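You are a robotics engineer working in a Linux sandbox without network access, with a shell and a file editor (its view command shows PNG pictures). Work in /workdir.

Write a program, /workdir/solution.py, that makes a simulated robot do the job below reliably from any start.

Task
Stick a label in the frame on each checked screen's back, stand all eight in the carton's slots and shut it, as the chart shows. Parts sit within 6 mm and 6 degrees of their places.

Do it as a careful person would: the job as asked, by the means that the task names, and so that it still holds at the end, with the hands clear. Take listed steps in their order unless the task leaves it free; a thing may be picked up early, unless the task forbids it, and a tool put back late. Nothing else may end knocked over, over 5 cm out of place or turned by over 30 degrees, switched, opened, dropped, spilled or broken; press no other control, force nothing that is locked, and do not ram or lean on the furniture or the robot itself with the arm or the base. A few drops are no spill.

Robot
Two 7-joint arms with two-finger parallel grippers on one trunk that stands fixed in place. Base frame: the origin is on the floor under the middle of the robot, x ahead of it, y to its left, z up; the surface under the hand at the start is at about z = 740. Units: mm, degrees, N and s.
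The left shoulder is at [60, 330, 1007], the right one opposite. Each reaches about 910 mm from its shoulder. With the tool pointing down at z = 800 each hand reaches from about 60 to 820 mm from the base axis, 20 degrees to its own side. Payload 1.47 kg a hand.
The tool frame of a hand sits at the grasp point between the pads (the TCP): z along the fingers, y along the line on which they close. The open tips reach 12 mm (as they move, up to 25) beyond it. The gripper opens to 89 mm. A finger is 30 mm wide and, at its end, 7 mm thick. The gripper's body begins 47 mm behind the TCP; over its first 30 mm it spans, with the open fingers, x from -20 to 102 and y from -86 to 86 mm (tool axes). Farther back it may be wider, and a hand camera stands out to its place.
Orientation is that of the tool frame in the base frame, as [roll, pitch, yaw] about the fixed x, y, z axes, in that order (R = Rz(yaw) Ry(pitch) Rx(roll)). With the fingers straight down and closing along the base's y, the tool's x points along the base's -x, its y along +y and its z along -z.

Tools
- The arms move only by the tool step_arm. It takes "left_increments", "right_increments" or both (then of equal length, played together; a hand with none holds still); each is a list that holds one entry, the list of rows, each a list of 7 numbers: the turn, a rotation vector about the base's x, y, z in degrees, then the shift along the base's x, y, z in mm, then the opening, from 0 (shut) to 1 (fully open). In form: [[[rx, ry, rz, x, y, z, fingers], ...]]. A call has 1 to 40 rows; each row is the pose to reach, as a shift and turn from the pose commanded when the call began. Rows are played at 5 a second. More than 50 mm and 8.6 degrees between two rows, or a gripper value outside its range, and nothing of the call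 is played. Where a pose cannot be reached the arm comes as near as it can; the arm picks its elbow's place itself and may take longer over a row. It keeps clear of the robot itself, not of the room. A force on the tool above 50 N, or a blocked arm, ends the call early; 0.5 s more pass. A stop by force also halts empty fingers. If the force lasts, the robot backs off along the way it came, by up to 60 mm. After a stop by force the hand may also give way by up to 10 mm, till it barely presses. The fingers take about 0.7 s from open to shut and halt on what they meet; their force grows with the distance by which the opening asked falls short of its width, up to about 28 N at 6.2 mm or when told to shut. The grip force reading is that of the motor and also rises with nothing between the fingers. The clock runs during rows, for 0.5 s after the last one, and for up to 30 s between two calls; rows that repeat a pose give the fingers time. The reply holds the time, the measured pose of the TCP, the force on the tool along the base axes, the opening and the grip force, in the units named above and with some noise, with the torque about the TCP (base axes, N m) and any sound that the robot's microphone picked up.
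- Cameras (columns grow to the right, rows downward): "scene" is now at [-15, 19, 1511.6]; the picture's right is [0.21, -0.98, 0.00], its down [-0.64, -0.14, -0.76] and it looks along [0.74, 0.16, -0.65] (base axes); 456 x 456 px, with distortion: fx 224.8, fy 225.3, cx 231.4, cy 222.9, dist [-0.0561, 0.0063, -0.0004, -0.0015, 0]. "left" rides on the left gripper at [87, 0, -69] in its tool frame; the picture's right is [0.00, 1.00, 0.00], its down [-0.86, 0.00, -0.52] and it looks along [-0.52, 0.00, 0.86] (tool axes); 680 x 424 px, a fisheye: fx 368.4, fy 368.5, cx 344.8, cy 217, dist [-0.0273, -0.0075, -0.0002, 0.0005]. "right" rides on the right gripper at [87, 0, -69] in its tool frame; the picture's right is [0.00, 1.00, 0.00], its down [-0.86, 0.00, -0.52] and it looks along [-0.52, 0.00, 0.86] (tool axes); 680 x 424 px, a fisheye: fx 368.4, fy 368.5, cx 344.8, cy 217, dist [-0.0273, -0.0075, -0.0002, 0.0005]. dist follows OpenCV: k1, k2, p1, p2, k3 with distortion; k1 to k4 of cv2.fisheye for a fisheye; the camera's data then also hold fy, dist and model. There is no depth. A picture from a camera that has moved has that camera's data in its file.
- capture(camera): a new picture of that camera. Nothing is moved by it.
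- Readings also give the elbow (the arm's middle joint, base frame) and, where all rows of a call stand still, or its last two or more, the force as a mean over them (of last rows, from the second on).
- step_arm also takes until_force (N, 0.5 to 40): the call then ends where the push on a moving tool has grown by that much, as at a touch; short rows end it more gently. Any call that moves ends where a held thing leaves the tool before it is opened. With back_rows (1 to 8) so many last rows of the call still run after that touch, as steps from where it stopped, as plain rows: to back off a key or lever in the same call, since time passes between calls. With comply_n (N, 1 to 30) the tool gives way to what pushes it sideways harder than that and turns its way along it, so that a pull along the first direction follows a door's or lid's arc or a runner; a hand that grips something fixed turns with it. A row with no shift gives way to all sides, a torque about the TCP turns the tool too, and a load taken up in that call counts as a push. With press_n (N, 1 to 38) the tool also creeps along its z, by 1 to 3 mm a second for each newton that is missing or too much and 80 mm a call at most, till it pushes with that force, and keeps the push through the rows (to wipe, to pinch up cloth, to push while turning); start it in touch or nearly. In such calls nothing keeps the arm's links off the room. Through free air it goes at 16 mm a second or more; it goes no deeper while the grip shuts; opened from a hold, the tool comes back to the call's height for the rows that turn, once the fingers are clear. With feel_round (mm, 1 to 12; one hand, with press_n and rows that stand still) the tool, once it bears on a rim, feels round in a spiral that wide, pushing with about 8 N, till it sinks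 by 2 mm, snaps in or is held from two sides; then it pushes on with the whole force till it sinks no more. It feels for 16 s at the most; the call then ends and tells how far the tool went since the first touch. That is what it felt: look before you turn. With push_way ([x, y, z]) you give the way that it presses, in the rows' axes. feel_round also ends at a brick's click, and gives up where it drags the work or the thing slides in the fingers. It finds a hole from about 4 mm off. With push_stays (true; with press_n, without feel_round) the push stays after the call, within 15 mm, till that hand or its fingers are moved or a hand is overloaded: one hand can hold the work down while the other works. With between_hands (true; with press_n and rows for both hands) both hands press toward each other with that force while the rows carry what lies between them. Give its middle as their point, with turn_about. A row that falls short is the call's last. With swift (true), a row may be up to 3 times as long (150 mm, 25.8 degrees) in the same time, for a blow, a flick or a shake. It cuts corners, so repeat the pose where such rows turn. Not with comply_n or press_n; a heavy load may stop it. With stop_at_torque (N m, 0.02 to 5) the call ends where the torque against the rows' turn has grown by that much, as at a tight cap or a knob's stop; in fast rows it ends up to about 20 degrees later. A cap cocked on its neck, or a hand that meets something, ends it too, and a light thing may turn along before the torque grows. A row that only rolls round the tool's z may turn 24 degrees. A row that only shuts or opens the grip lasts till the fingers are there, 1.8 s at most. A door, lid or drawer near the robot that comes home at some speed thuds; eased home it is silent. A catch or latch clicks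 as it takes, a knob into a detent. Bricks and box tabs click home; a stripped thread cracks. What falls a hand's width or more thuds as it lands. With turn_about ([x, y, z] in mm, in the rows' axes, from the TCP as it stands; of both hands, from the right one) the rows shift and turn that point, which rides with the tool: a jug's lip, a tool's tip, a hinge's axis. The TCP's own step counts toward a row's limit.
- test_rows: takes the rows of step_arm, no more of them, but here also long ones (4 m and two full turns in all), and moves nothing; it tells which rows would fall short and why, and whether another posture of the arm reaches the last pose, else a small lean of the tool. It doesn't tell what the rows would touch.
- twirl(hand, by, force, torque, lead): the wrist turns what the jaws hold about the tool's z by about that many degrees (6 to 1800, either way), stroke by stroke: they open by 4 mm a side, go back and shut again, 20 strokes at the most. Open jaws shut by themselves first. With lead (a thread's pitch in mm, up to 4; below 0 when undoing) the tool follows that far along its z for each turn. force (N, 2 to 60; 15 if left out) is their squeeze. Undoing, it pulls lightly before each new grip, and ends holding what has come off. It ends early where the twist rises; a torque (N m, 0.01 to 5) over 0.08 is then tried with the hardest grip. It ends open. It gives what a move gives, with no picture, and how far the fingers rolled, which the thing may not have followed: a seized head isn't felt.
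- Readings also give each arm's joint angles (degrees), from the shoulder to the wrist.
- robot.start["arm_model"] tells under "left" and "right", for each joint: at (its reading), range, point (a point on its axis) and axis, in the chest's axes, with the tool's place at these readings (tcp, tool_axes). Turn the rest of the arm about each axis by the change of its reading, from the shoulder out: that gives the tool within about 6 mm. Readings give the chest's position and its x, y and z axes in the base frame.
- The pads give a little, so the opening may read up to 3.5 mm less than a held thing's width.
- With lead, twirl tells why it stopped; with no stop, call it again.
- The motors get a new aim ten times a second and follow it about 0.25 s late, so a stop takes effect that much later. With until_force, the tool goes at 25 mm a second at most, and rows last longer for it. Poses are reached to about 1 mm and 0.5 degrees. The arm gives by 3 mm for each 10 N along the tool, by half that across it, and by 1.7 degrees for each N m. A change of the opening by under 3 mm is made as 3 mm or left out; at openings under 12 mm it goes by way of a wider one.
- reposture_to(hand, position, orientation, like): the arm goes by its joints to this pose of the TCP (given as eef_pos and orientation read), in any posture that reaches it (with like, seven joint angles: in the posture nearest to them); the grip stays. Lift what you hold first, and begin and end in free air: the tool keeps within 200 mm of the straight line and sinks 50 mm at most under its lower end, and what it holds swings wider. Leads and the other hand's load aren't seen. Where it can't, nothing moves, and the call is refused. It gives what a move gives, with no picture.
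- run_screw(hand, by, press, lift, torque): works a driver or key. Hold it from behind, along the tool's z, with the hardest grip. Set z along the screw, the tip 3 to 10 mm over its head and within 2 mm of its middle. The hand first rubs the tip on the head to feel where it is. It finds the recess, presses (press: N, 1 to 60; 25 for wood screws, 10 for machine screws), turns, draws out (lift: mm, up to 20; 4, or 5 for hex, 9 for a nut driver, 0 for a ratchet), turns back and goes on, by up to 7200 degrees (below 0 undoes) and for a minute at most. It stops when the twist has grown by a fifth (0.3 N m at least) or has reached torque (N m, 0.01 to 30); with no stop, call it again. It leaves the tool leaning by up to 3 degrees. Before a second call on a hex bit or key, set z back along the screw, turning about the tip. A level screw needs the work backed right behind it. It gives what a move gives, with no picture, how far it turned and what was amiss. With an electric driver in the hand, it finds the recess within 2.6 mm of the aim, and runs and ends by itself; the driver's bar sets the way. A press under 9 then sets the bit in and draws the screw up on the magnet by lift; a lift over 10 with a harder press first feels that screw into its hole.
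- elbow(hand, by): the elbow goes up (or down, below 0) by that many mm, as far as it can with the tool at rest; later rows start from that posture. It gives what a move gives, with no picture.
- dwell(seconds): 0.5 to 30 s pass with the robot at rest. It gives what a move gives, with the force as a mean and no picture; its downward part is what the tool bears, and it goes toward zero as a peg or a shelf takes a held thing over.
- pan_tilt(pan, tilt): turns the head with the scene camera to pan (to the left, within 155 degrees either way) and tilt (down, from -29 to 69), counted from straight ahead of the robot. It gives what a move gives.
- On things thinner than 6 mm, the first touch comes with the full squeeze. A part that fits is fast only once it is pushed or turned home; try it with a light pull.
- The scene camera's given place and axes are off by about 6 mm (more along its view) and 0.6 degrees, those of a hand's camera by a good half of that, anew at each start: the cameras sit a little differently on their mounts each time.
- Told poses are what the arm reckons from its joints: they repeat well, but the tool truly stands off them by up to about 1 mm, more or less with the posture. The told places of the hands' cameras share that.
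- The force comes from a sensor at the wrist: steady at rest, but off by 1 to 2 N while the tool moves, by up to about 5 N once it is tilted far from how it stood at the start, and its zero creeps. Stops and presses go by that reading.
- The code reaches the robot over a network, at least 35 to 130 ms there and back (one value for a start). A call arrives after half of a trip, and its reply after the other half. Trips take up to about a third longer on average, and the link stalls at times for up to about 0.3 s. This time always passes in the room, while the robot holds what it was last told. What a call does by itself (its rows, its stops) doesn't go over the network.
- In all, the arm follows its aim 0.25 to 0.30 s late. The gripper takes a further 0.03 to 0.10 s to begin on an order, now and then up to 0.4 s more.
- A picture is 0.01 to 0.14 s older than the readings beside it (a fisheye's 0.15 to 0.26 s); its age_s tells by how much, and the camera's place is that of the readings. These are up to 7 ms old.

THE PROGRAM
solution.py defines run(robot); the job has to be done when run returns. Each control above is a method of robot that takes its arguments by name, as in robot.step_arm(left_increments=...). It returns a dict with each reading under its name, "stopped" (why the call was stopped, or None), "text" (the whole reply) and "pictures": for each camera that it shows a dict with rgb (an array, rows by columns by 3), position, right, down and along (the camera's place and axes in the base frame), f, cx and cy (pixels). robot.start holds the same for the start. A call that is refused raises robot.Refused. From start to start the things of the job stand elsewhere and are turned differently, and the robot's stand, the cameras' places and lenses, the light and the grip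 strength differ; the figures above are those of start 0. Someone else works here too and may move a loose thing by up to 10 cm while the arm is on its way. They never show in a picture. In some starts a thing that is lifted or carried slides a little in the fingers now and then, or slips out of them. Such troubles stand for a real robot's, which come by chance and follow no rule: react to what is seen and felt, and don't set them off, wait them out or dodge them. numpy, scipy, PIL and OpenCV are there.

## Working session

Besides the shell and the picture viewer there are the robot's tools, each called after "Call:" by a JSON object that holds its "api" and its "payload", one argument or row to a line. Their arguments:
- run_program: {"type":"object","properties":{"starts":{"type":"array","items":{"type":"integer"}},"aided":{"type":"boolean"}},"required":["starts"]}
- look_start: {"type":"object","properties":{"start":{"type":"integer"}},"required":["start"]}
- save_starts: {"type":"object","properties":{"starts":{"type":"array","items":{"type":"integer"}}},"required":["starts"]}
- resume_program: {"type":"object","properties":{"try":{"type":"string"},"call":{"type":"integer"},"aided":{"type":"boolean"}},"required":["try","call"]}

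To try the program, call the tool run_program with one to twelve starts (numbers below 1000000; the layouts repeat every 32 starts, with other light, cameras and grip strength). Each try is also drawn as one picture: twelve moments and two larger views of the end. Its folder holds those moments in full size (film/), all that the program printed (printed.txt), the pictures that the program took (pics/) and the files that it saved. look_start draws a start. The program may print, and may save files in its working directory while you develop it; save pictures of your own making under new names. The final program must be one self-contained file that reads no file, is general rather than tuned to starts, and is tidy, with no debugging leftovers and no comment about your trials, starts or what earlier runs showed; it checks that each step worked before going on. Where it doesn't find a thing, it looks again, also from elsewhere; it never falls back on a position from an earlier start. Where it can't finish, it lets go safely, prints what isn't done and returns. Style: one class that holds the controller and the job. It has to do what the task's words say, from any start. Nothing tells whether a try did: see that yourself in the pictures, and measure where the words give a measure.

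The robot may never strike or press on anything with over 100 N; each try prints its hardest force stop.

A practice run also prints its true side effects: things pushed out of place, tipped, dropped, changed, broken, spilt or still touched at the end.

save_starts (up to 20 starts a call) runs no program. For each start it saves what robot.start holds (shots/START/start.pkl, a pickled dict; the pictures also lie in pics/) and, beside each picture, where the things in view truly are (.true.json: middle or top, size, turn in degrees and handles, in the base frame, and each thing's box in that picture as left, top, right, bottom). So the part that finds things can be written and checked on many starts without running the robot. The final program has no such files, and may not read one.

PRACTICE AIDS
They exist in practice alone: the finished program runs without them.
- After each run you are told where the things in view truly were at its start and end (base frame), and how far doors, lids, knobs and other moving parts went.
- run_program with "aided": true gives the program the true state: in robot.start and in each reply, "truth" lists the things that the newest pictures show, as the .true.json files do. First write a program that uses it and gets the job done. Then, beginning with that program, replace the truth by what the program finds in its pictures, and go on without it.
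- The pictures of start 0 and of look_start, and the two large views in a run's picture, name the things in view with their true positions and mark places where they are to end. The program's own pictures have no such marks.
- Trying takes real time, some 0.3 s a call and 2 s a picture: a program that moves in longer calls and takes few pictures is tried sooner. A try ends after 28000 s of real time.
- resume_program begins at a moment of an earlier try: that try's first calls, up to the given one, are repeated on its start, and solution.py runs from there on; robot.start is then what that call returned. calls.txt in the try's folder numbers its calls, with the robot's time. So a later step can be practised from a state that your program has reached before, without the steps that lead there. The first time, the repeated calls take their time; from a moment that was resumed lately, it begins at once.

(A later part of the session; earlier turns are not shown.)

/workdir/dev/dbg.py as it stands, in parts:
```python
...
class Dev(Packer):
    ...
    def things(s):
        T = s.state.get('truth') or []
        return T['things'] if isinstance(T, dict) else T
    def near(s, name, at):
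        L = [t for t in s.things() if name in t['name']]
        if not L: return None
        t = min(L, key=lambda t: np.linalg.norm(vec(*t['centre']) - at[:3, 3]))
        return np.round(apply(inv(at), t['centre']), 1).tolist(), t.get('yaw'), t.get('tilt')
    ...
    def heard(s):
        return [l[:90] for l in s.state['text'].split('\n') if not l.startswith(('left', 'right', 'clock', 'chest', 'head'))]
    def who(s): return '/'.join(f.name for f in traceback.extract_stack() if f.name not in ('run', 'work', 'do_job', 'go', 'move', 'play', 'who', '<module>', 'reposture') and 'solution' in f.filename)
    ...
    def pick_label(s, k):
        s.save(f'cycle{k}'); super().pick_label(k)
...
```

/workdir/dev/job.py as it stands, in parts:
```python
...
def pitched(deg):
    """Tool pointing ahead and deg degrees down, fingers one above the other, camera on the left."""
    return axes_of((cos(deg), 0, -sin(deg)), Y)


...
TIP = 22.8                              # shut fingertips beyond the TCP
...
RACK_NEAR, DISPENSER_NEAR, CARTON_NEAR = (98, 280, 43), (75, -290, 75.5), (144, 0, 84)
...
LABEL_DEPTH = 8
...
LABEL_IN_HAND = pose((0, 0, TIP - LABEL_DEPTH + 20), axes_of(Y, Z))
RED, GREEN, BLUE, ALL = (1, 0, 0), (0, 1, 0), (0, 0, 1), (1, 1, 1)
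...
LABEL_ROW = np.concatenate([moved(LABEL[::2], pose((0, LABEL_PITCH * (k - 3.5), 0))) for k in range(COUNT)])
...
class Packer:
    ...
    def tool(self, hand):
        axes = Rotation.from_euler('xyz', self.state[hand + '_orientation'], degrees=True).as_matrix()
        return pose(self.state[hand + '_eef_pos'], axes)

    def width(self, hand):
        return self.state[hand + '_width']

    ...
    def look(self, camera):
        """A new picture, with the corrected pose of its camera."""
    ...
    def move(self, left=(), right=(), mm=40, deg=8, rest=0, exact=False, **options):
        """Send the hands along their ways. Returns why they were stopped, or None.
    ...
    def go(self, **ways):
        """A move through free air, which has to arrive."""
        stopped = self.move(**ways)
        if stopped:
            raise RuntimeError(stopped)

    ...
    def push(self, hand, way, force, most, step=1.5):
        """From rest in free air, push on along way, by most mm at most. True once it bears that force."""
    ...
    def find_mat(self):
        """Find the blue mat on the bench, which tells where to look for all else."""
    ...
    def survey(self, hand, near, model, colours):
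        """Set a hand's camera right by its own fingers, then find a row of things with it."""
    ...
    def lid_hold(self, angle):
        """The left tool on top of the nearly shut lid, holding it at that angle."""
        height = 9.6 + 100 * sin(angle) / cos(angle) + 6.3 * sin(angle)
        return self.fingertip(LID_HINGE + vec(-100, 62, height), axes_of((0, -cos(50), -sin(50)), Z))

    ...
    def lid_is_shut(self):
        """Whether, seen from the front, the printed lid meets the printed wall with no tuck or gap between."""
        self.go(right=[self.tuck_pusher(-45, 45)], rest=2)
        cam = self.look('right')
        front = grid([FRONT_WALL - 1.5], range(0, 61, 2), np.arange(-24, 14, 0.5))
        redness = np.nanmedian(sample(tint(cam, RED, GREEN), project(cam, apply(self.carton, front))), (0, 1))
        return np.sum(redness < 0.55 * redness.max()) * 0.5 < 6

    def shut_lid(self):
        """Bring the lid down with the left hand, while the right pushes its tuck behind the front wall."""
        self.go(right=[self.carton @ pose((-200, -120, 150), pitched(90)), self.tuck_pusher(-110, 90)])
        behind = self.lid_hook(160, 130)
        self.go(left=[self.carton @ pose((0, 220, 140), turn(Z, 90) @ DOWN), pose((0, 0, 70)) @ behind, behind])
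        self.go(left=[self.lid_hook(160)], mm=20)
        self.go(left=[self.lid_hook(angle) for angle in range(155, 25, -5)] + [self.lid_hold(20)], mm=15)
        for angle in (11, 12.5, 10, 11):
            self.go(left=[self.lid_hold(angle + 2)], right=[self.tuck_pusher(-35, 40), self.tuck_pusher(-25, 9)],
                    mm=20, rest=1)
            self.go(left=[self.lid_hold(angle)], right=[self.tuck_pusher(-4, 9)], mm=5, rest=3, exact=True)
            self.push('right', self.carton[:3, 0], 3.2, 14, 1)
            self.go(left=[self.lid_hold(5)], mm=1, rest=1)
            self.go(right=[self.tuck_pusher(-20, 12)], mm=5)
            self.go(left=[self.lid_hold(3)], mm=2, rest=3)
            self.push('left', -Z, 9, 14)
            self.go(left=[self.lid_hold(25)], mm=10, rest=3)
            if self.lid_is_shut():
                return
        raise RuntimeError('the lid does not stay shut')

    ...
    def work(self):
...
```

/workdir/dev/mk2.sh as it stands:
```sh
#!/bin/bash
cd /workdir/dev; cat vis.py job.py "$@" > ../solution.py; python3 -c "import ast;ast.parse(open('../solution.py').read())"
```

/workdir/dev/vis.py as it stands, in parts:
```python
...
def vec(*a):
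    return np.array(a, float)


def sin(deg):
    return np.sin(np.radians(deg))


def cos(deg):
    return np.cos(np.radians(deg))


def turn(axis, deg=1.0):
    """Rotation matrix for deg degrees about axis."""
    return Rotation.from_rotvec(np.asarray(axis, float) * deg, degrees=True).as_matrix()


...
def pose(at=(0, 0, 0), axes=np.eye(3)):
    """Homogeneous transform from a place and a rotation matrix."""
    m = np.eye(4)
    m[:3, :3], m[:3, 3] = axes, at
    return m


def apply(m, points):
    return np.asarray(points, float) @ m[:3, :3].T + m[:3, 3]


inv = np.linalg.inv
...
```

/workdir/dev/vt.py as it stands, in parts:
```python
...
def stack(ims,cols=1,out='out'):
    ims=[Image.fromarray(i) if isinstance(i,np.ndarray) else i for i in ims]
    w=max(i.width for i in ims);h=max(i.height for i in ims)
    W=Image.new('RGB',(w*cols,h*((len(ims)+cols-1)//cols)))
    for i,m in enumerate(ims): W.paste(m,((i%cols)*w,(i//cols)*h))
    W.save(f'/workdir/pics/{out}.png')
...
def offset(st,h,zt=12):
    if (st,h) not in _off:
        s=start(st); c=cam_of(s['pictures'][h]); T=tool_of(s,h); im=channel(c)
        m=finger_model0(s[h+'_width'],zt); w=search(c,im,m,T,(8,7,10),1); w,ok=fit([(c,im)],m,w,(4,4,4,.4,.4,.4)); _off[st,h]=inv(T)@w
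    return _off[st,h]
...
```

View /workdir/pics/out.png

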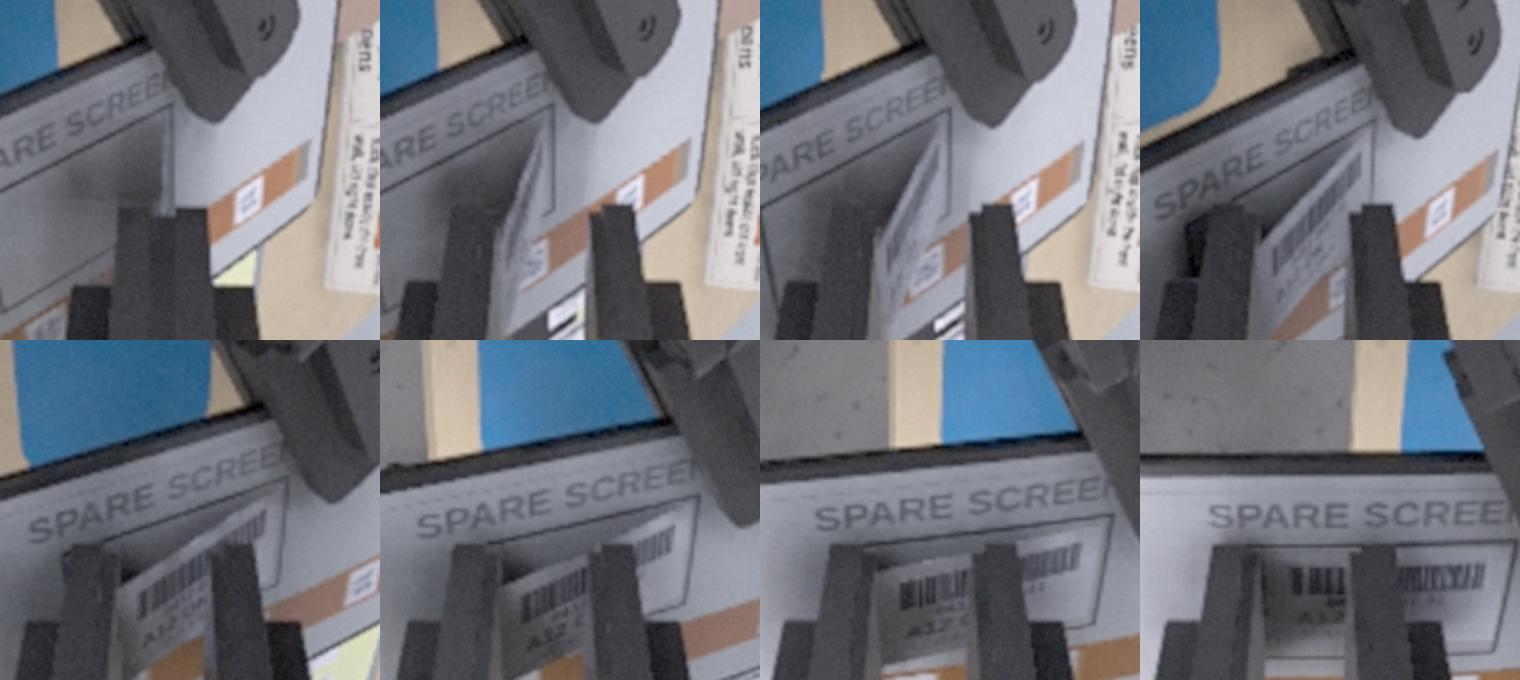

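```bash
cd /workdir/dev; python3 - <<'E'
s=open('job.py').read()
s=s.replace("return np.sum(redness < 0.55 * redness.max()) * 0.5 < 6","return np.sum(redness < 0.55 * redness.max()) * 0.5 < 8.5")
s=s.replace("height = 9.6 + 100 * sin(angle) / cos(angle) + 6.3 * sin(angle)","height = 12.6 + 100 * sin(angle) / cos(angle)")
s=s.replace("for angle in (11, 12.5, 10, 11):","for angle in (10, 11.5, 9, 10):")
s=s.replace("self.go(left=[self.lid_hold(5)], mm=1, rest=1)","self.go(left=[self.lid_hold(6)], mm=1, rest=1)")
s=s.replace("self.go(left=[self.lid_hold(3)], mm=2, rest=3)","self.go(left=[self.lid_hold(2)], mm=2, rest=3)")
open('job.py','w').write(s)
E
cat > x4.py <<'E'
class Exp(Dev):
    def lay_label(self, place, offset):
        place = place @ pose(np.mean(self.creeps, 0))
        depth = LABEL_DEPTH - offset[0, 3]
        askew = LABEL_IN_HAND @ pose((offset[0, 3], 0, 0)) @ inv(offset) @ inv(LABEL_IN_HAND)
        def at(pitch, gap, slope, x=0, z=0):
            axes = pitched(pitch)
            end = vec(20 - 40 * cos(slope) + x, 0, 40 * sin(slope) + z)
            return place @ pose(end + (depth - 23.2) * axes[:, 2] + gap / 2 * axes[:, 1], axes) @ askew, gap
        out = []
        def st(tag, way, **k):
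            self.go(right=way, rest=1, **{**dict(mm=3, deg=5), **k})
            self.look('right')
            c, _, t = self.near('label', place)
            face = apply(inv(place) @ self.tool('right'), (0, -self.width('right') / 2, TIP))
            out.append(f"{tag}:t{t} far{c[0] + 20 * cos(t):.1f} near{c[0] - 20 * cos(t):.1f} tip{face[0]:.1f}/{face[2]:.1f}")
        self.go(right=[at(45, 0, 45, z=12)], mm=20, rest=1)
        self.go(right=[at(45, 0, 45, z=0.3)], mm=4, rest=1, exact=True)
        self.label_home = None
        v = self.packed % 4
        if v < 3:
            self.go(right=[14], rest=1)
            st('b90', [at(45, 14, 30), at(60, 18, 28), at(75, 24, 26), at(90, 24, 24)])
        if v == 0:
            for x in (-2, -4, -6, -8): st(x, [at(90, 24, 24, x)], mm=1)
        if v == 1:
            st('32', [32]); st('40', [40])
        if v == 2:
            for x, z in ((-2, -2), (-4, -3), (-6, -3), (-8, -3)): st(x, [at(90, 24, 24, x, z)], mm=1)
        if v == 3:
            self.go(right=[14], rest=1)
            st('b70', [at(45, 14, 30), at(45, 14, 24), at(45, 14, 17), at(60, 14, 16), at(70, 14, 14.5, -1)])
            st('b80', [at(80, 14, 14, -2.5)]); st('b90', [at(90, 14, 14, -3)])
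        else:
            self.go(right=[(place @ pose((-13, 0, 34), pitched(90)), 24)], mm=5)
        print('   ', v, ' | '.join(out))
        for x in (1,):
            self.go(right=[(place @ pose((x, 0, 32), pitched(90)), 14)], mm=5)
            self.go(right=[place @ pose((x, 0, 24.5), pitched(90))], mm=3, rest=3)
            if not self.push('right', -Z, 5.5, 9):
                raise RuntimeError('the label could not be pressed on')
            self.go(right=[place @ pose((x, 0, 28), pitched(90))], mm=5)
def run(robot):
    Exp(robot).work()
E
./mk2.sh dbg.py x4.py
```

```text
(no output)
```

Call:
{"api": "run_program", "payload": {
  "starts": [5,12],
  "aided": true
}}

```text
start 5: the program ran to its end; ended at 259 s after 164 calls; force stops 0; side effects: none; picture: runs/026_start5/film.png
truly, at the start (base frame, mm): checked screen middle [505.0, 430.0, 783.0], turned 0.0 degrees; stock label middle [587.0, -28.0, 815.0], turned -90.0 degrees; checked screen middle [535.0, 430.0, 783.0], turned 0.0 degrees; stock label middle [587.0, -60.0, 815.0], turned -90.0 degrees; checked screen middle [565.0, 430.0, 783.0], turned 0.0 degrees; stock label middle [587.0, -92.0, 815.0], turned -90.0 degrees; checked screen middle [595.0, 430.0, 783.0], turned 0.0 degrees; stock label middle [587.0, -124.0, 815.0], turned -90.0 degrees; checked screen middle [625.0, 430.0, 783.0], turned 0.0 degrees; stock label middle [587.0, -156.0, 815.0], turned -90.0 degrees; checked screen middle [655.0, 430.0, 783.0], turned 0.0 degrees; stock label middle [587.0, -188.0, 815.0], turned -90.0 degrees; checked screen middle [685.0, 430.0, 783.0], turned 0.0 degrees; stock label middle [587.0, -220.0, 815.0], turned -90.0 degrees; checked screen middle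 [715.0, 430.0, 783.0], turned 0.0 degrees; stock label middle [587.0, -252.0, 815.0], turned -90.0 degrees
truly, at the end (base frame, mm): checked screen middle [709.0, 150.0, 781.0], turned 180.0 degrees; stock label middle [587.0, -28.0, 815.0], turned -90.0 degrees; checked screen middle [696.0, 150.0, 781.0], turned 179.0 degrees; stock label middle [587.0, -60.0, 815.0], turned -90.0 degrees; checked screen middle [565.0, 430.0, 783.0], turned 180.0 degrees; stock label middle [587.0, -92.0, 815.0], turned -90.0 degrees; checked screen middle [595.0, 430.0, 783.0], turned 0.0 degrees; stock label middle [587.0, -124.0, 815.0], turned -90.0 degrees; checked screen middle [625.0, 430.0, 783.0], turned 0.0 degrees; stock label middle [587.0, -156.0, 815.0], turned -90.0 degrees; checked screen middle [655.0, 430.0, 783.0], turned 0.0 degrees; stock label middle [563.0, 417.0, 794.0], turned -92.0 degrees; checked screen middle [685.0, 430.0, 783.0], turned 0.0 degrees; stock label middle [694.0, 136.0, 791.0], turned 110.0 degrees; checked screen middle [715.0, 430.0, 783.0], turned 0.0 degrees; slotted screen carton left dust flap middle [654.0, 254.0, 837.0], turned to 142.1 degrees (shut 0.0, open 150.0)
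truly, parts that move: slotted screen carton left dust flap turns from 0 (shut) to 150 (open) degrees: 142.1 at the start, 142.1 to 142.1 on the way, 142.1 at the end
    0 b90:t25 far19.9 near-16.3 tip-16.4/8.9 | -2:t25 far17.9 near-18.3 tip-18.6/9.2 | -4:t25 far15.9 near-20.3 tip-20.7/8.9 | -6:t24 far14.1 near-22.5 tip-22.9/9.0 | -8:t24 far12.1 near-24.5 tip-24.9/9.1
!! t=60 k=0 stick_label/stick_label/lay_label stopped in row 1 (right hand): the held thing left the tool; the commanded  [] w 2.9 14.7 at [[430.6, -58.8, 963.5]]
    1 b90:t25 far19.7 near-16.5 tip-16.8/9.8 | 32:t25 far15.7 near-20.5 tip-20.7/9.8 | 40:t25 far12.7 near-23.5 tip-24.7/9.8
!! t=144 k=1 stick_label/stick_label/lay_label stopped in row 6 (right hand): the held thing left the tool; the commanded  [] w 2.9 13.6 at [[430.6, -59.2, 955.0]]
    2 b90:t25 far19.8 near-16.4 tip-16.1/10.0 | -2:t22 far19.2 near-17.8 tip-18.1/7.7 | -4:t20 far17.4 near-20.2 tip-20.2/6.6 | -6:t20 far15.4 near-22.2 tip-22.3/6.9 | -8:t20 far13.4 near-24.2 tip-24.6/7.0
!! t=228 k=2 stick_label/stick_label/lay_label stopped in row 3 (right hand): the held thing left the tool; the commanded  [] w 2.9 12.8 at [[431.4, -59.1, 965.3]]
Stopped: the label could not be pressed on.
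labels [4.5 2.3 -2] [5.1 1.8 -1]
low {'MAT': 0.71, 'other': 0.98, 'RACK_ROW': 0.8, 'LABEL_ROW': 0.85, 'LABEL': 0.93, 'SCREEN_TOP': 0.65, 'SCREEN': 0.74, 'match': 0.83, 'CARTON': 0.83} t=259
Not done: 6 screens have no label; 6 screens are not in their slots; the dust flaps are not folded in; the lid is not shut.

start 12: the program ran to its end; ended at 573 s after 372 calls; force stops 0; side effects: lcd label is still touched; picture: runs/026_start12/film.png
truly, at the start (base frame, mm): checked screen middle [355.0, 380.0, 783.0], turned 0.0 degrees; stock label middle [437.0, -78.0, 815.0], turned -90.0 degrees; checked screen middle [385.0, 380.0, 783.0], turned 0.0 degrees; stock label middle [437.0, -110.0, 815.0], turned -90.0 degrees; checked screen middle [415.0, 380.0, 783.0], turned 0.0 degrees; stock label middle [437.0, -142.0, 815.0], turned -90.0 degrees; checked screen middle [445.0, 380.0, 783.0], turned 0.0 degrees; stock label middle [437.0, -174.0, 815.0], turned -90.0 degrees; checked screen middle [475.0, 380.0, 783.0], turned 0.0 degrees; stock label middle [437.0, -206.0, 815.0], turned -90.0 degrees; checked screen middle [505.0, 380.0, 783.0], turned 0.0 degrees; stock label middle [437.0, -238.0, 815.0], turned -90.0 degrees; checked screen middle [535.0, 380.0, 783.0], turned 0.0 degrees; stock label middle [437.0, -270.0, 815.0], turned -90.0 degrees; checked screen middle [565.0, 380.0, 783.0], turned 0.0 degrees; stock label middle [437.0, -302.0, 815.0], turned -90.0 degrees
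truly, at the end (base frame, mm): checked screen middle [559.0, 98.0, 781.0], turned 178.0 degrees; stock label middle [437.0, -78.0, 815.0], turned -90.0 degrees; checked screen middle [544.0, 100.0, 781.0], turned 178.0 degrees; stock label middle [435.0, -107.0, 978.0], turned -99.0 degrees; checked screen middle [529.0, 100.0, 781.0], turned 178.0 degrees; stock label middle [483.0, 87.0, 790.0], turned 91.0 degrees; checked screen middle [516.0, 99.0, 781.0], turned -180.0 degrees; stock label middle [497.0, 87.0, 789.0], turned 91.0 degrees; checked screen middle [499.0, 99.0, 781.0], turned 178.0 degrees; stock label middle [514.0, 102.0, 790.0], turned 174.0 degrees; checked screen middle [485.0, 99.0, 781.0], turned 178.0 degrees; stock label middle [527.0, 87.0, 789.0], turned 90.0 degrees; checked screen middle [535.0, 379.0, 783.0], turned 91.0 degrees; stock label middle [542.0, 83.0, 779.0], turned 90.0 degrees; checked screen middle [565.0, 380.0, 783.0], turned 0.0 degrees; stock label middle [557.0, 86.0, 791.0], turned 90.0 degrees
stopped in row 6 (right hand): the held thing left the tool; the commanded  [] w 2.9 14.1 at [[430.4, -57.0, 954.7]]
    1 b90:t22 far23.2 near-13.8 tip-16.3/10.6 | 32:t23 far19.1 near-17.7 tip-20.3/10.6 | 40:t23 far14.1 near-22.7 tip-24.4/10.6
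!! t=140 k=1 stick_label/stick_label/lay_label stopped in row 3 (right hand): the held thing left the tool; the commanded  [] w 2.9 14.1 at [[431.9, -57.7, 962.7]]
    2 b90:t24 far20.2 near-16.4 tip-16.3/10.7 | -2:t22 far19.4 near-17.6 tip-17.5/9.2 | -4:t19 far17.8 near-20.0 tip-20.0/7.8 | -6:t19 far15.8 near-22.0 tip-22.2/7.8 | -8:t19 far13.8 near-24.0 tip-24.2/8.1
!! t=247 k=2 stow_screen/lower_screen stopped in row 17 (left hand): the force on the tool changed by as much as  [] w 2.9 14.1 at [[529.3, 58.8, 835.4]]
    3 b70:t15 far18.3 near-20.3 tip-17.7/5.0 | b80:t15 far17.3 near-21.3 tip-20.6/5.0 | b90:t0 far17.9 near-22.1 tip-21.8/4.4
    0 b90:t26 far19.9 near-16.1 tip-16.3/10.6 | -2:t26 far17.9 near-18.1 tip-18.3/10.6 | -4:t25 far17.0 near-19.2 tip-19.5/10.6 | -6:t24 far15.2 near-21.4 tip-21.4/10.6 | -8:t24 far13.2 near-23.4 tip-23.8/10.6
!! t=378 k=4 stick_label/stick_label/lay_label stopped in row 3 (right hand): the held thing left the tool; the commanded  [] w 2.9 16.0 at [[431.0, -58.2, 962.9]]
!! t=379 k=4 stick_label/stick_label/lay_label stopped in row 1 (right hand): the held thing left the tool; the commanded  [] w 2.9 12.7 at [[430.9, -57.1, 962.8]]
    1 b90:t24 far19.8 near-16.8 tip-16.6/10.6 | 32:t24 far15.8 near-20.8 tip-20.7/10.9 | 40:t25 far12.6 near-23.6 tip-24.8/10.9
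!! t=461 k=5 stick_label/stick_label/lay_label stopped in row 6 (right hand): the held thing left the tool; the commanded  [] w 2.9 14.4 at [[431.1, -57.4, 955.5]]
    2 b90:t15 far40.2 near1.6 tip-15.3/11.1 | -2:t14 far37.3 near-1.5 tip-18.0/9.4 | -4:t10 far36.6 near-2.8 tip-19.9/8.4 | -6:t10 far34.6 near-4.8 tip-22.0/8.4 | -8:t10 far31.6 near-7.8 tip-24.2/8.2
Stopped: the label is not on the screen.
labels [2.5 1.2 0] [9.4 -7.5 -17.5] [11 -0.5 -0.5] [-2.5 0.5 -1] [11 -0.3 -1] [11 0.5 -0.5]
low {'MAT': 0.89, 'other': 0.98, 'RACK_ROW': 0.87, 'LABEL_ROW': 0.91, 'LABEL': 0.88, 'SCREEN_TOP': 0.63, 'SCREEN': 0.64, 'match': 0.39, 'CARTON': 0.52} t=573
Not done: 2 screens have no label; the label on screen 2 is off its frame; the label on screen 3 is off its frame; the label on screen 5 is off its frame; the label on screen 6 is off its frame; 2 screens are not in their slots; the dust flaps are not folded in; the lid is not shut.
```

```bash
cd /workdir/runs/026_start12; head -c 900 printed.txt; echo; sed -n '/STATE cycle6/,$p' log.txt | cut -c1-175 | head -60; grep LABEL\  log.txt | grep -v fit; ls pics | tail -30 | tr '\n' ' '
```

```text
    0 b90:t25 far20.0 near-16.2 tip-16.6/11.2 | -2:t24 far18.2 near-18.4 tip-18.7/10.7 | -4:t24 far16.2 near-20.4 tip-21.0/10.9 | -6:t24 far15.2 near-21.4 tip-22.1/10.9 | -8:t24 far13.2 near-23.4 tip-24.0/11.1
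!! t=61 k=0 stick_label/stick_label/lay_label stopped in row 6 (right hand): the held thing left the tool; the commanded  [] w 2.9 14.1 at [[430.4, -57.0, 954.7]]
    1 b90:t22 far23.2 near-13.8 tip-16.3/10.6 | 32:t23 far19.1 near-17.7 tip-20.3/10.6 | 40:t23 far14.1 near-22.7 tip-24.4/10.6
!! t=140 k=1 stick_label/stick_label/lay_label stopped in row 3 (right hand): the held thing left the tool; the commanded  [] w 2.9 14.1 at [[431.9, -57.7, 962.7]]
    2 b90:t24 far20.2 near-16.4 tip-16.3/10.7 | -2:t22 far19.4 near-17.6 tip-17.5/9.2 | -4:t19 far17.8 near-20.0 tip-20.0/7.8 | -6:t19 far15.8 near-22.0 tip-22.2/7.8 | -8:t19 far13.8 near-24.0 tip-24.2/8.1
!! t=247 k=2 stow_screen/lowe
STATE cycle6 t=491.3
t=493.3 pick_label/pick_label repost right err [0.2 0 0.3 0 -0.1 0] [89, -34, -44, 154, -85, 51, 13]
t=494.8 pick_label/pick_label right [402.2, -110.5, 875.6] err [-0.8 0 -0.2 0 -0.1 -0.1] F [ 0.56  1.44 -1.24] w 24.3 q [92, -22, -50, 157, -97, 43, 30]
  fit 62 LABEL [436.3 -109.4 815.5 0 0 -0.3] share 1.00
t=497.1 pick_label/pick_label right [403.6, -109.5, 834.7] err [-0.2 0.8 -0.4 0 0 -0.2] F [ 0.4  1.3 -0.8] w 24.3 q [95, -9, -55, 155, -105, 34, 43]
t=499.7 pick_label/pick_label right [417.3, -109.1, 853.1] err [0.2 -0.9 0.4 0 0 -0.2] F [ 0.4  1.4 -1. ] w 24.3 q [95, -13, -57, 154, -102, 36, 37]
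t=501.2 pick_label/pick_label right [417.2, -109.1, 853.4] err [0.2 -0.7 0.1 -0.1 0.4 0.2] F [0.51 1.4  0.25] w 0.4 q [95, -13, -57, 154, -103, 36, 37]
t=503.3 pick_label/pick_label right [415.9, -109.4, 944.5] err [-0.1 -1 0.4 0.1 -0.1 0.2] F [ 0.4  1.4 -1. ] w 0.4 q [88, -34, -44, 154, -85, 51, 13]
t=505.7 pick_screen repost left err [0.7 -1.1 0.3 -0.1 -0.1 0.2] [-7, -22, 0, 133, 0, 69, -97]
t=508.4 pick_screen left [469.0, 369.7, 883.2] err [-0.6 0.6 -0.2 0.1 -0.1 -0.4] F [ 0.63 -0.65  0.03] w 16.0 q [-6, -5, 0, 137, 0, 48, -95]
  fit 63 SCREEN_TOP [533.9 378.1 783 69.4 -69.4 -69.1] share 0.64
t=510.2 pick_screen left [534.2, 338.9, 855.6] err [-0.8 1.1 -0.3 0.1 0.3 -0.1] F [ 0.6 -0.7  0.4] w 16.0 q [-4, 9, 2, 125, 0, 45, -91]
t=512.1 pick_screen left [534.9, 338.3, 830.1] err [-0.2 0.4 0.2 -0.1 -0.2 -0.1] F [ 0.5 -0.6  0.4] w 16.0 q [-3, 12, 2, 126, -1, 41, -90]
t=513.4 pick_screen left [534.9, 338.3, 830.2] err [-0.2 0.4 0.1 0 -0.2 -0.1] F [ 0.49 -0.63  0.3 ] w 2.9 q [-3, 12, 2, 126, -1, 41, -90]
t=515.4 pick_screen left [535.4, 338.4, 930.6] err [-0.3 -0.1 -0.3 -0.1 -0.2 -0.1] F [ 0.4 -0.6 -0.6] w 2.9 q [-3, 3, 2, 120, 0, 57, -90]
t=516.8 present repost right err [-0.1 0.3 0 0 0.1 0.1] [112, -42, -48, 140, -78, 72, 6]
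t=521.7 present left [470.2, -20.7, 928.7] err [0.4 0.2 -0.1 0.2 -0.2 -0.1] F [ 2.7 -1.1 -0.9] w 2.9 q [2, 23, 15, 129, 100, 78, -63]
t=523.9 stick_label/stick_label/secure_screen/inspect_screen/inspect_screen/face_off right [455.0, -58.3, 1013.5] err [0.5 0.3 0 -0.1 -0.1 -0.3] F [ 0.11  0.12 -0.31] w 0.4 q 
  fit 64 SCREEN [429.1 -66 930.5 0.5 0.1 -0.4] share 0.86
  slide 1.5 0.2 [-0.6 1.5 -0.2]
  match 65 [2.8 -2 0 0 0 -1.5] score 0.93
t=527.0 stick_label/stick_label/lay_label right [407.7, -56.7, 983.4] err [0.3 -0.5 -0.2 0.1 0.1 -0.1] F [ 0.3  1.3 -0.8] w 0.4 q [110, -39, -51, 146, -83, 64, 13]
t=528.5 stick_label/stick_label/lay_label right [408.7, -57.6, 971.9] err [-0.7 0.4 0.3 0.2 0.1 -0.1] F [ 0.4  1.3 -0.9] w 0.4 q [110, -37, -53, 147, -84, 63, 15]
t=529.9 stick_label/stick_label/lay_label right [408.5, -57.6, 971.8] err [-0.7 0.2 0.3 -0.3 -0.2 0.3] F [ 0.45  1.35 -0.8 ] w 14.1 q [110, -37, -52, 147, -84, 63, 16]
t=533.4 stick_label/stick_label/lay_label/st right [425.8, -57.0, 964.5] err [0 1.2 0.3 -0.1 -0.4 0] F [-0.1  0.2 -0.1] w 23.9 q [131, -43, -78, 118, -42, 76, -21]
t=535.0 stick_label/stick_label/lay_label/st right [423.1, -57.4, 962.8] err [-0.4 0.5 0 -0.2 -0.4 0] F [ 0.   0.2 -0.1] w 23.9 q [131, -44, -78, 119, -43, 76, -20]
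t=536.7 stick_label/stick_label/lay_label/st right [421.1, -57.7, 961.8] err [-0.8 0.5 0 -0.2 -0.4 0] F [-0.1  0.4  0. ] w 23.9 q [131, -44, -77, 119, -43, 76, -20]
t=538.3 stick_label/stick_label/lay_label/st right [419.1, -57.0, 961.8] err [-0.1 0.5 0 -0.2 -0.4 0] F [-0.1  0.1 -0.3] w 23.9 q [131, -44, -77, 119, -43, 76, -20]
t=540.0 stick_label/stick_label/lay_label/st right [416.9, -57.2, 961.6] err [-0.3 0.3 0.2 -0.2 -0.4 0] F [ 0.   0.2 -0.2] w 23.9 q [130, -44, -77, 120, -43, 76, -19]
t=541.0 stick_label/stick_label/lay_label right [416.5, -58.5, 964.7] err [-0.6 0.3 -0.1 -0.3 -0.1 0] F [ 0.   0.3 -0.4] w 23.9 q [131, -43, -77, 119, -43, 77, -19]
t=542.3 stick_label/stick_label/lay_label right [430.7, -58.4, 962.6] err [-0.4 0.5 -0.1 -0.3 -0.2 0] F [-0.3  0.2 -0.2] w 14.1 q [133, -42, -79, 117, -43, 77, -21]
t=544.2 stick_label/stick_label/lay_label right [431.0, -58.7, 955.3] err [-0.7 0.8 -0.3 -0.3 -0.1 0] F [-0.17  0.45  0.67] w 14.1 q [133, -43, -80, 118, -44, 76, -21]
t=545.7 stick_label/stick_label/lay_label/push right [431.3, -58.7, 954.4] err [-0.7 1.1 -0.9 -0.4 -0.1 0] F [-0.36  0.21  2.52] w 14.1 q [133, -43, -80, 118, -44, 76, -21]
t=547.2 stick_label/stick_label/lay_label/push right [431.4, -58.4, 954.1] err [-0.4 1.2 -1.8 -0.4 -0.1 0] F [-0.56 -0.21  3.83] w 14.1 q [133, -43, -80, 118, -44, 76, -21]
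t=548.6 stick_label/stick_label/lay_label/push right [431.4, -58.2, 953.9] err [-0.2 1.2 -2.4 -0.4 -0.1 0] F [-0.1  -0.53  4.49] w 14.1 q [133, -43, -80, 118, -44, 75, -21]
t=550.1 stick_label/stick_label/lay_label/push right [430.8, -57.9, 953.6] err [0.1 0.6 -2.6 -0.5 0 0] F [ 0.16 -0.89  5.71] w 14.1 q [133, -43, -80, 118, -44, 75, -20]
t=551.2 stick_label/stick_label/lay_label right [431.1, -58.5, 958.6] err [-0.5 0.9 -0.1 -0.3 -0.2 0] F [-0.1  0.3 -0.2] w 14.1 q [133, -42, -80, 117, -43, 76, -21]
t=552.7 stick_label/stick_label/inspect_screen/inspect_screen/face_off right [454.9, -58.9, 1013.8] err [-0.1 0.2 -0.3 -0.2 -0.2 0.2] F [0.   0.1  0.19] w 14.1 q [136, -40, -8
  fit 66 SCREEN [428.9 -66.3 930.3 0.5 0.2 -0.4] share 0.81
  slide 1.3 0.2 [-0.7 1.3 -0.2]
  match 67 [2.5 12 0 0 0 12.5] score 0.39
t=555.0 stick_label/stick_label/inspect_screen/inspect_screen/face_off right [454.9, -59.0, 1013.7] err [-0.2 0.2 -0.2 -0.2 -0.2 0.2] F [-0.03  0.31 -0.26] w 14.1 q [136, -40,
  fit 68 SCREEN [428.8 -66.2 930.4 0.4 0.2 -0.4] share 0.81
  slide 1.6 0.1 [-0.8 1.5 -0.1]
  match 69 [2.5 12 0 0 0 12.5] score 0.40
t=557.2 lift_hands right [424.6, -99.2, 1013.4] err [-0.2 -0.3 0.3 -0.2 0.1 -0.1] F [-0.2  0.2 -0.3] w 14.1 q [122, -43, -68, 116, -40, 84, -24]
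t=558.7 lift_hands left [439.7, 19.8, 999.7] err [0.2 -0.3 -0.4 0 0 0] F [ 2.3 -0.9 -1.1] w 2.9 q [-2, 5, 13, 139, 98, 83, -54]
t=562.5 let_go/return_screen left [535.1, 338.0, 948.8] err [-0.4 -0.2 0 -0.3 0.3 0.1] F [ 0.5 -0.9 -0.2] w 2.9 q [-5, 2, 4, 118, 0, 60, -91]
t=563.6 let_go/return_screen/lower_screen left [534.9, 337.5, 917.9] err [0.1 0 0.9 -0.3 0.4 0.1] F [ 0.5 -0.6 -0.4] w 2.9 q [-5, 4, 4, 120, 0, 56, -91]
t=564.5 let_go/return_screen/lower_screen left [534.9, 337.3, 918.2] err [0.3 0 -1.4 0.1 -0.1 0.1] F [ 0.5 -0.6 -0.2] w 2.9 q [-5, 4, 4, 121, -1, 55, -90]
t=568.8 let_go/return_screen/lower_screen left [535.3, 337.0, 830.7] err [0.6 -0.4 -0.9 0.1 -0.1 0.1] F [ 0.3 -0.5 -0.1] w 2.9 q [-4, 12, 4, 126, -2, 41, -90]
t=570.1 let_go/return_screen/lower_screen left [535.3, 337.0, 830.6] err [0.6 -0.4 -0.8 0.1 -0.1 0.1] F [ 0.49 -0.48  0.26] w 8.0 q [-4, 12, 4, 126, -2, 41, -90]
t=571.4 let_go/return_screen/lower_screen left [534.7, 337.3, 875.2] err [0.3 0.2 -0.4 0.1 -0.1 0.1] F [ 0.2 -0.7  0. ] w 8.0 q [-5, 7, 4, 124, -1, 48, -90]
t=573.3 let_go/return_screen left [535.6, 337.3, 934.7] err [0.3 -0.7 0.1 0.1 -0.1 0.1] F [ 0.4 -0.5  0.2] w 8.0 q [-5, 3, 4, 119, 0, 58, -90]
LABEL 0 lean 0 held [-0.3 2 -0.2] inhand [2.5 -1.8 -0.5] 0.93 -> label [2.5 1.2 0] 0.83
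LABEL 1 lean 0 held [-0.9 1.4 -0.1] inhand [1.9 -2.6 -1] 0.93 -> label [9.4 -7.5 -17.5] 0.63
LABEL 2 lean 0 held [-0.8 1.4 -0.2] inhand [2.5 -3 0] 0.92 -> label [11 -0.5 -0.5] 0.87
LABEL 3 lean 0 held [-1.1 1.9 0.1] inhand [2.6 -2.4 -1] 0.93 -> label [-2.5 0.5 -1] 0.93
LABEL 4 lean 0 held [-0.8 1.7 -0.2] inhand [1.5 -2.5 -1] 0.93 -> label [11 -0.3 -1] 0.91
LABEL 5 lean 0 held [-0.5 1.4 -0.3] inhand [1.9 -2.6 0.5] 0.93 -> label [11 0.5 -0.5] 0.92
337_right.json 337_right.png 350_right.json 350_right.png 354_left.json 354_left.png 362_left.json 362_left.png 365_right.json 365_right.png 372_left.json 372_left.png 381_right.json 381_right.png 382_left.json 382_left.png 387_right.json 387_right.png 389_right.json 389_right.png 391_right.json 391_right.png 393_right.json 393_right.png 395_right.json 395_right.png 406_right.json 406_right.png 408_right.json 408_right.png 
```

```bash
cd /workdir/dev; python3 - <<'E'
from vt import *
ims=[]
import os
P='/workdir/runs/026_start12/pics/'
L=sorted(f for f in os.listdir(P) if f.endswith('png'))
print([f[:-4] for f in L if 60<int(f[:3])<110])
for n in ('381_right','387_right','395_right','406_right'):
    im=np.array(Image.open(P+n+'.png').convert('RGB'))
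    ims.append(Image.fromarray((255*(im/255.)**.6).astype('uint8')).crop((250,160,450,340)).resize((380,340),Image.LANCZOS))
im=np.array(Image.open(P+'382_left.png').convert('RGB')); ims.append(Image.fromarray((255*(im/255.)**.6).astype('uint8')).crop((420,60,680,300)).resize((380,340),Image.LANCZOS))
stack(ims,4)
E
```

```text
['061_right', '067_left', '075_left', '079_right', '088_left', '098_right', '099_left', '105_right', '107_right']
```

View /workdir/pics/out.png

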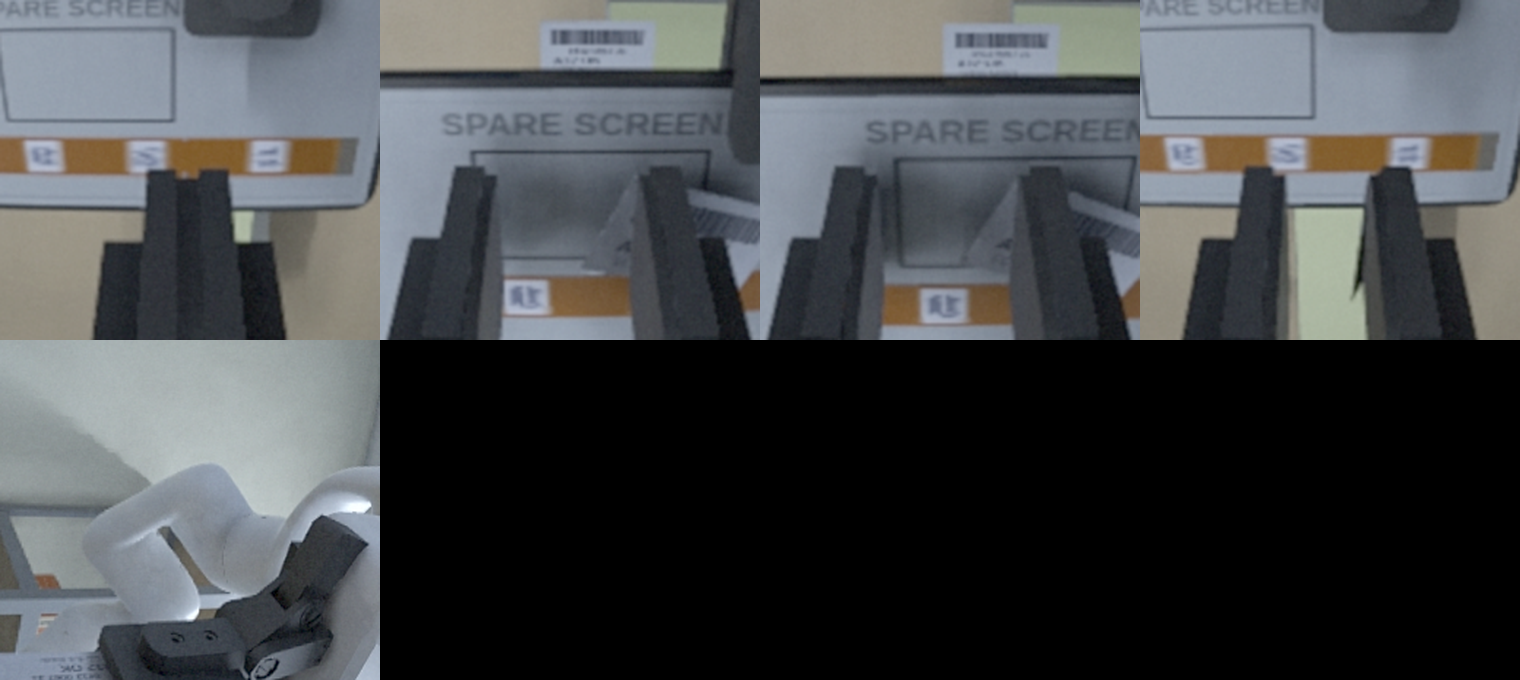

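```bash
cd /workdir/dev; cat > x5.py <<'E'
class Exp(Dev):
    def where(self):
        self.look('right')
        T = self.tool('right')
        L = [t for t in self.things() if 'label' in t['name']]
        if not L: return 'none'
        t = min(L, key=lambda t: np.linalg.norm(vec(*t['centre']) - T[:3, 3]))
        c = apply(inv(T), t['centre'])
        return f"({c[0]:.0f} {c[1]:.1f} {c[2]:.1f} t{t['tilt']})" if np.linalg.norm(c) < 80 else 'gone'
    def do_job(self):
        self.find_mat()
        self.carton = self.mat @ pose(CARTON_NEAR)
        self.dispenser = self.survey('right', DISPENSER_NEAR, LABEL_ROW, BLUE)
        self.go(right=[24])
        for k, R in enumerate((pitched(45), pitched(90), pitched(90) @ turn(X, -30), pitched(45))):
            self.pick_label(k)
            at = pose((380, -150 - 30 * k, 900), R)
            self.go(right=[at], rest=1)
            self.label_home = None
            out = [self.where()]
            for i in range(7):
                self.move(right=[14 if k < 3 else 5], rest=2); out.append('O' + self.where())
                if 'gone' in out[-1] or 'none' in out[-1]: break
                self.move(right=[0], rest=1); out.append(self.where())
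            print(k, ' '.join(out))
            self.move(right=[30], rest=1)
            self.move(right=[pose((380, -150 - 30 * k, 800), pitched(90)), pose((380, -150 - 30 * k, 765), pitched(90))], mm=15)
            self.move(right=[pose((380, -150 - 30 * k, 900), pitched(90))], mm=45); print('  after wipe', self.where())
def run(robot):
    Exp(robot).work()
E
./mk2.sh dbg.py x5.py
```

```text
(no output)
```

Call:
{"api": "run_program", "payload": {
  "starts": [12],
  "aided": true
}}

```text
start 12: the program ran to its end; ended at 122 s after 112 calls; force stops 3, the hardest at 60 N; side effects: none; picture: runs/027_start12/film.png
truly, at the start (base frame, mm): checked screen middle [355.0, 380.0, 783.0], turned 0.0 degrees; stock label middle [437.0, -78.0, 815.0], turned -90.0 degrees; checked screen middle [385.0, 380.0, 783.0], turned 0.0 degrees; stock label middle [437.0, -110.0, 815.0], turned -90.0 degrees; checked screen middle [415.0, 380.0, 783.0], turned 0.0 degrees; stock label middle [437.0, -142.0, 815.0], turned -90.0 degrees; checked screen middle [445.0, 380.0, 783.0], turned 0.0 degrees; stock label middle [437.0, -174.0, 815.0], turned -90.0 degrees; checked screen middle [475.0, 380.0, 783.0], turned 0.0 degrees; stock label middle [437.0, -206.0, 815.0], turned -90.0 degrees; checked screen middle [505.0, 380.0, 783.0], turned 0.0 degrees; stock label middle [437.0, -238.0, 815.0], turned -90.0 degrees; checked screen middle [535.0, 380.0, 783.0], turned 0.0 degrees; stock label middle [437.0, -270.0, 815.0], turned -90.0 degrees; checked screen middle [565.0, 380.0, 783.0], turned 0.0 degrees; stock label middle [437.0, -302.0, 815.0], turned -90.0 degrees
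truly, at the end (base frame, mm): checked screen middle [355.0, 380.0, 783.0], turned 0.0 degrees; stock label middle [437.0, -78.0, 815.0], turned -90.0 degrees; checked screen middle [385.0, 380.0, 783.0], turned 0.0 degrees; stock label middle [437.0, -110.0, 815.0], turned -90.0 degrees; checked screen middle [415.0, 380.0, 783.0], turned 0.0 degrees; stock label middle [407.0, -122.0, 740.0], turned -124.0 degrees; checked screen middle [445.0, 380.0, 783.0], turned 0.0 degrees; stock label middle [405.0, -189.0, 741.0], turned -80.0 degrees; checked screen middle [475.0, 380.0, 783.0], turned 0.0 degrees; stock label middle [403.0, -203.0, 741.0], turned -92.0 degrees; checked screen middle [505.0, 380.0, 783.0], turned 0.0 degrees; stock label middle [417.0, -183.0, 741.0], turned 4.0 degrees; checked screen middle [535.0, 380.0, 783.0], turned 0.0 degrees; stock label middle [377.0, -180.0, 741.0], turned -28.0 degrees; checked screen middle [565.0, 380.0, 783.0], turned 0.0 degrees; stock label middle [382.0, -169.0, 740.0], turned -81.0 degrees
0 (right hand): the force on the tool passed its limit at 6 ['stops so far: 2, the hardest at 60 N'] w 88.7 29.6 at [[382.8, -178.7, 773.7]]
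!! t=90 k=0   ['stops so far: 2, the hardest at 60 N'] w 88.7 30.0 at [[379.2, -180.2, 902.7]]
  after wipe gone
!! repost pick_label/pick_label ['stops so far: 2, the hardest at 60 N']
!! t=94 k=0 pick_label/pick_label  ['stops so far: 2, the hardest at 60 N'] w 88.7 23.9 at [[402.2, -238.3, 875.9]]
!! t=96 k=0 pick_label/pick_label  ['stops so far: 2, the hardest at 60 N'] w 88.7 23.9 at [[403.4, -237.5, 834.4]]
!! t=99 k=0 pick_label/pick_label  ['stops so far: 2, the hardest at 60 N'] w 88.7 23.9 at [[417.2, -237.0, 854.1]]
!! t=100 k=0 pick_label/pick_label  ['stops so far: 2, the hardest at 60 N'] w 88.7 0.4 at [[417.2, -237.0, 854.1]]
!! t=102 k=0 pick_label/pick_label  ['stops so far: 2, the hardest at 60 N'] w 88.7 0.4 at [[415.5, -237.3, 945.1]]
!! t=104 k=0   ['stops so far: 2, the hardest at 60 N'] w 88.7 0.4 at [[379.3, -209.6, 899.8]]
!! t=105 k=0   ['stops so far: 2, the hardest at 60 N'] w 88.7 14.1 at [[379.3, -209.8, 899.8]]
2 (-0 -0.1 35.5 t60) Ogone
!! t=107 k=0   ['stops so far: 2, the hardest at 60 N'] w 88.7 30.0 at [[379.3, -209.8, 899.8]]
!! t=109 k=0  stopped in row 10 (right hand): the force on the tool passed its limit at 6 ['stops so far: 3, the hardest at 60 N'] w 88.7 29.6 at [[381.1, -209.5, 774.2]]
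!! t=111 k=0   ['stops so far: 3, the hardest at 60 N'] w 88.7 30.0 at [[380.1, -209.4, 900.9]]
  after wipe gone
!! repost pick_label/pick_label ['stops so far: 3, the hardest at 60 N']
!! t=114 k=0 pick_label/pick_label  ['stops so far: 3, the hardest at 60 N'] w 88.7 23.9 at [[402.1, -207.0, 875.8]]
!! t=116 k=0 pick_label/pick_label  ['stops so far: 3, the hardest at 60 N'] w 88.7 23.9 at [[403.0, -205.6, 875.9]]
!! t=117 k=0 pick_label/pick_label  ['stops so far: 3, the hardest at 60 N'] w 88.7 23.9 at [[402.5, -205.5, 895.3]]
!! t=119 k=0 pick_label/pick_label  ['stops so far: 3, the hardest at 60 N'] w 88.7 23.9 at [[401.8, -205.9, 920.7]]
Stopped: a label could not be taken.
!! t=120 k=0 lift_hands  ['stops so far: 3, the hardest at 60 N'] w 88.7 23.9 at [[371.9, -246.4, 998.9]]
!! t=122 k=0 lift_hands  ['stops so far: 3, the hardest at 60 N'] w 88.7 23.9 at [[349.2, 304.5, 1098.5]]
labels 
low {'MAT': 0.89, 'other': 1.0, 'LABEL_ROW': 0.92, 'LABEL': 0.02} t=122
Not done: 8 screens have no label; 8 screens are not in their slots; the dust flaps are not folded in; the lid is not shut.
```

```bash
cd /workdir; grep -v "^!!" runs/027_start12/printed.txt | cut -c1-700; grep "left the" runs/027_start12/printed.txt | cut -c1-120; sed -i "s/'clock', 'chest', 'head'))\]/'clock', 'chest', 'head', 'stops so far'))]/" dev/dbg.py
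```

```text
0 (-1 -0.0 35.3 t45) O(-1 -7.1 36.7 t44) (-2 -0.0 36.7 t45) O(-3 -6.4 37.4 t44) (-3 -0.1 36.8 t45) O(-4 -7.1 38.1 t44) (-4 -0.7 37.4 t45) O(-4 -7.1 38.1 t44) (-5 -0.7 37.4 t45) O(-5 -7.1 38.1 t44) (-6 -0.0 38.1 t45) O(-6 -6.4 38.8 t44) (-7 -0.0 38.1 t45) O(-7 -6.4 38.8 t44) (-7 -0.0 38.1 t45)
  after wipe gone
1 (-1 0.1 37.6 t90) O(-12 -6.9 40.5 t89) (-12 0.1 40.5 t90) O(-12 -6.9 40.5 t89) (-12 0.1 40.5 t90) O(-12 -6.9 40.5 t89) (-12 0.1 40.5 t90) O(-12 -6.9 40.5 t89) (-12 0.1 40.5 t90) O(-12 -6.9 40.5 t89) (-12 0.1 40.5 t90) O(-12 -6.9 40.5 t89) (-12 0.1 40.5 t90) O(-12 -6.9 40.5 t89) (-12 0.1 40.5 t90)
  after wipe gone
2 (-0 -0.1 35.5 t60) Ogone
  after wipe gone
Stopped: a label could not be taken.
labels 
low {'MAT': 0.89, 'other': 1.0, 'LABEL_ROW': 0.92, 'LABEL': 0.02} t=122
Not done: 8 screens have no label; 8 screens are not in their slots; the dust flaps are not folded in; the lid is not shut.
```

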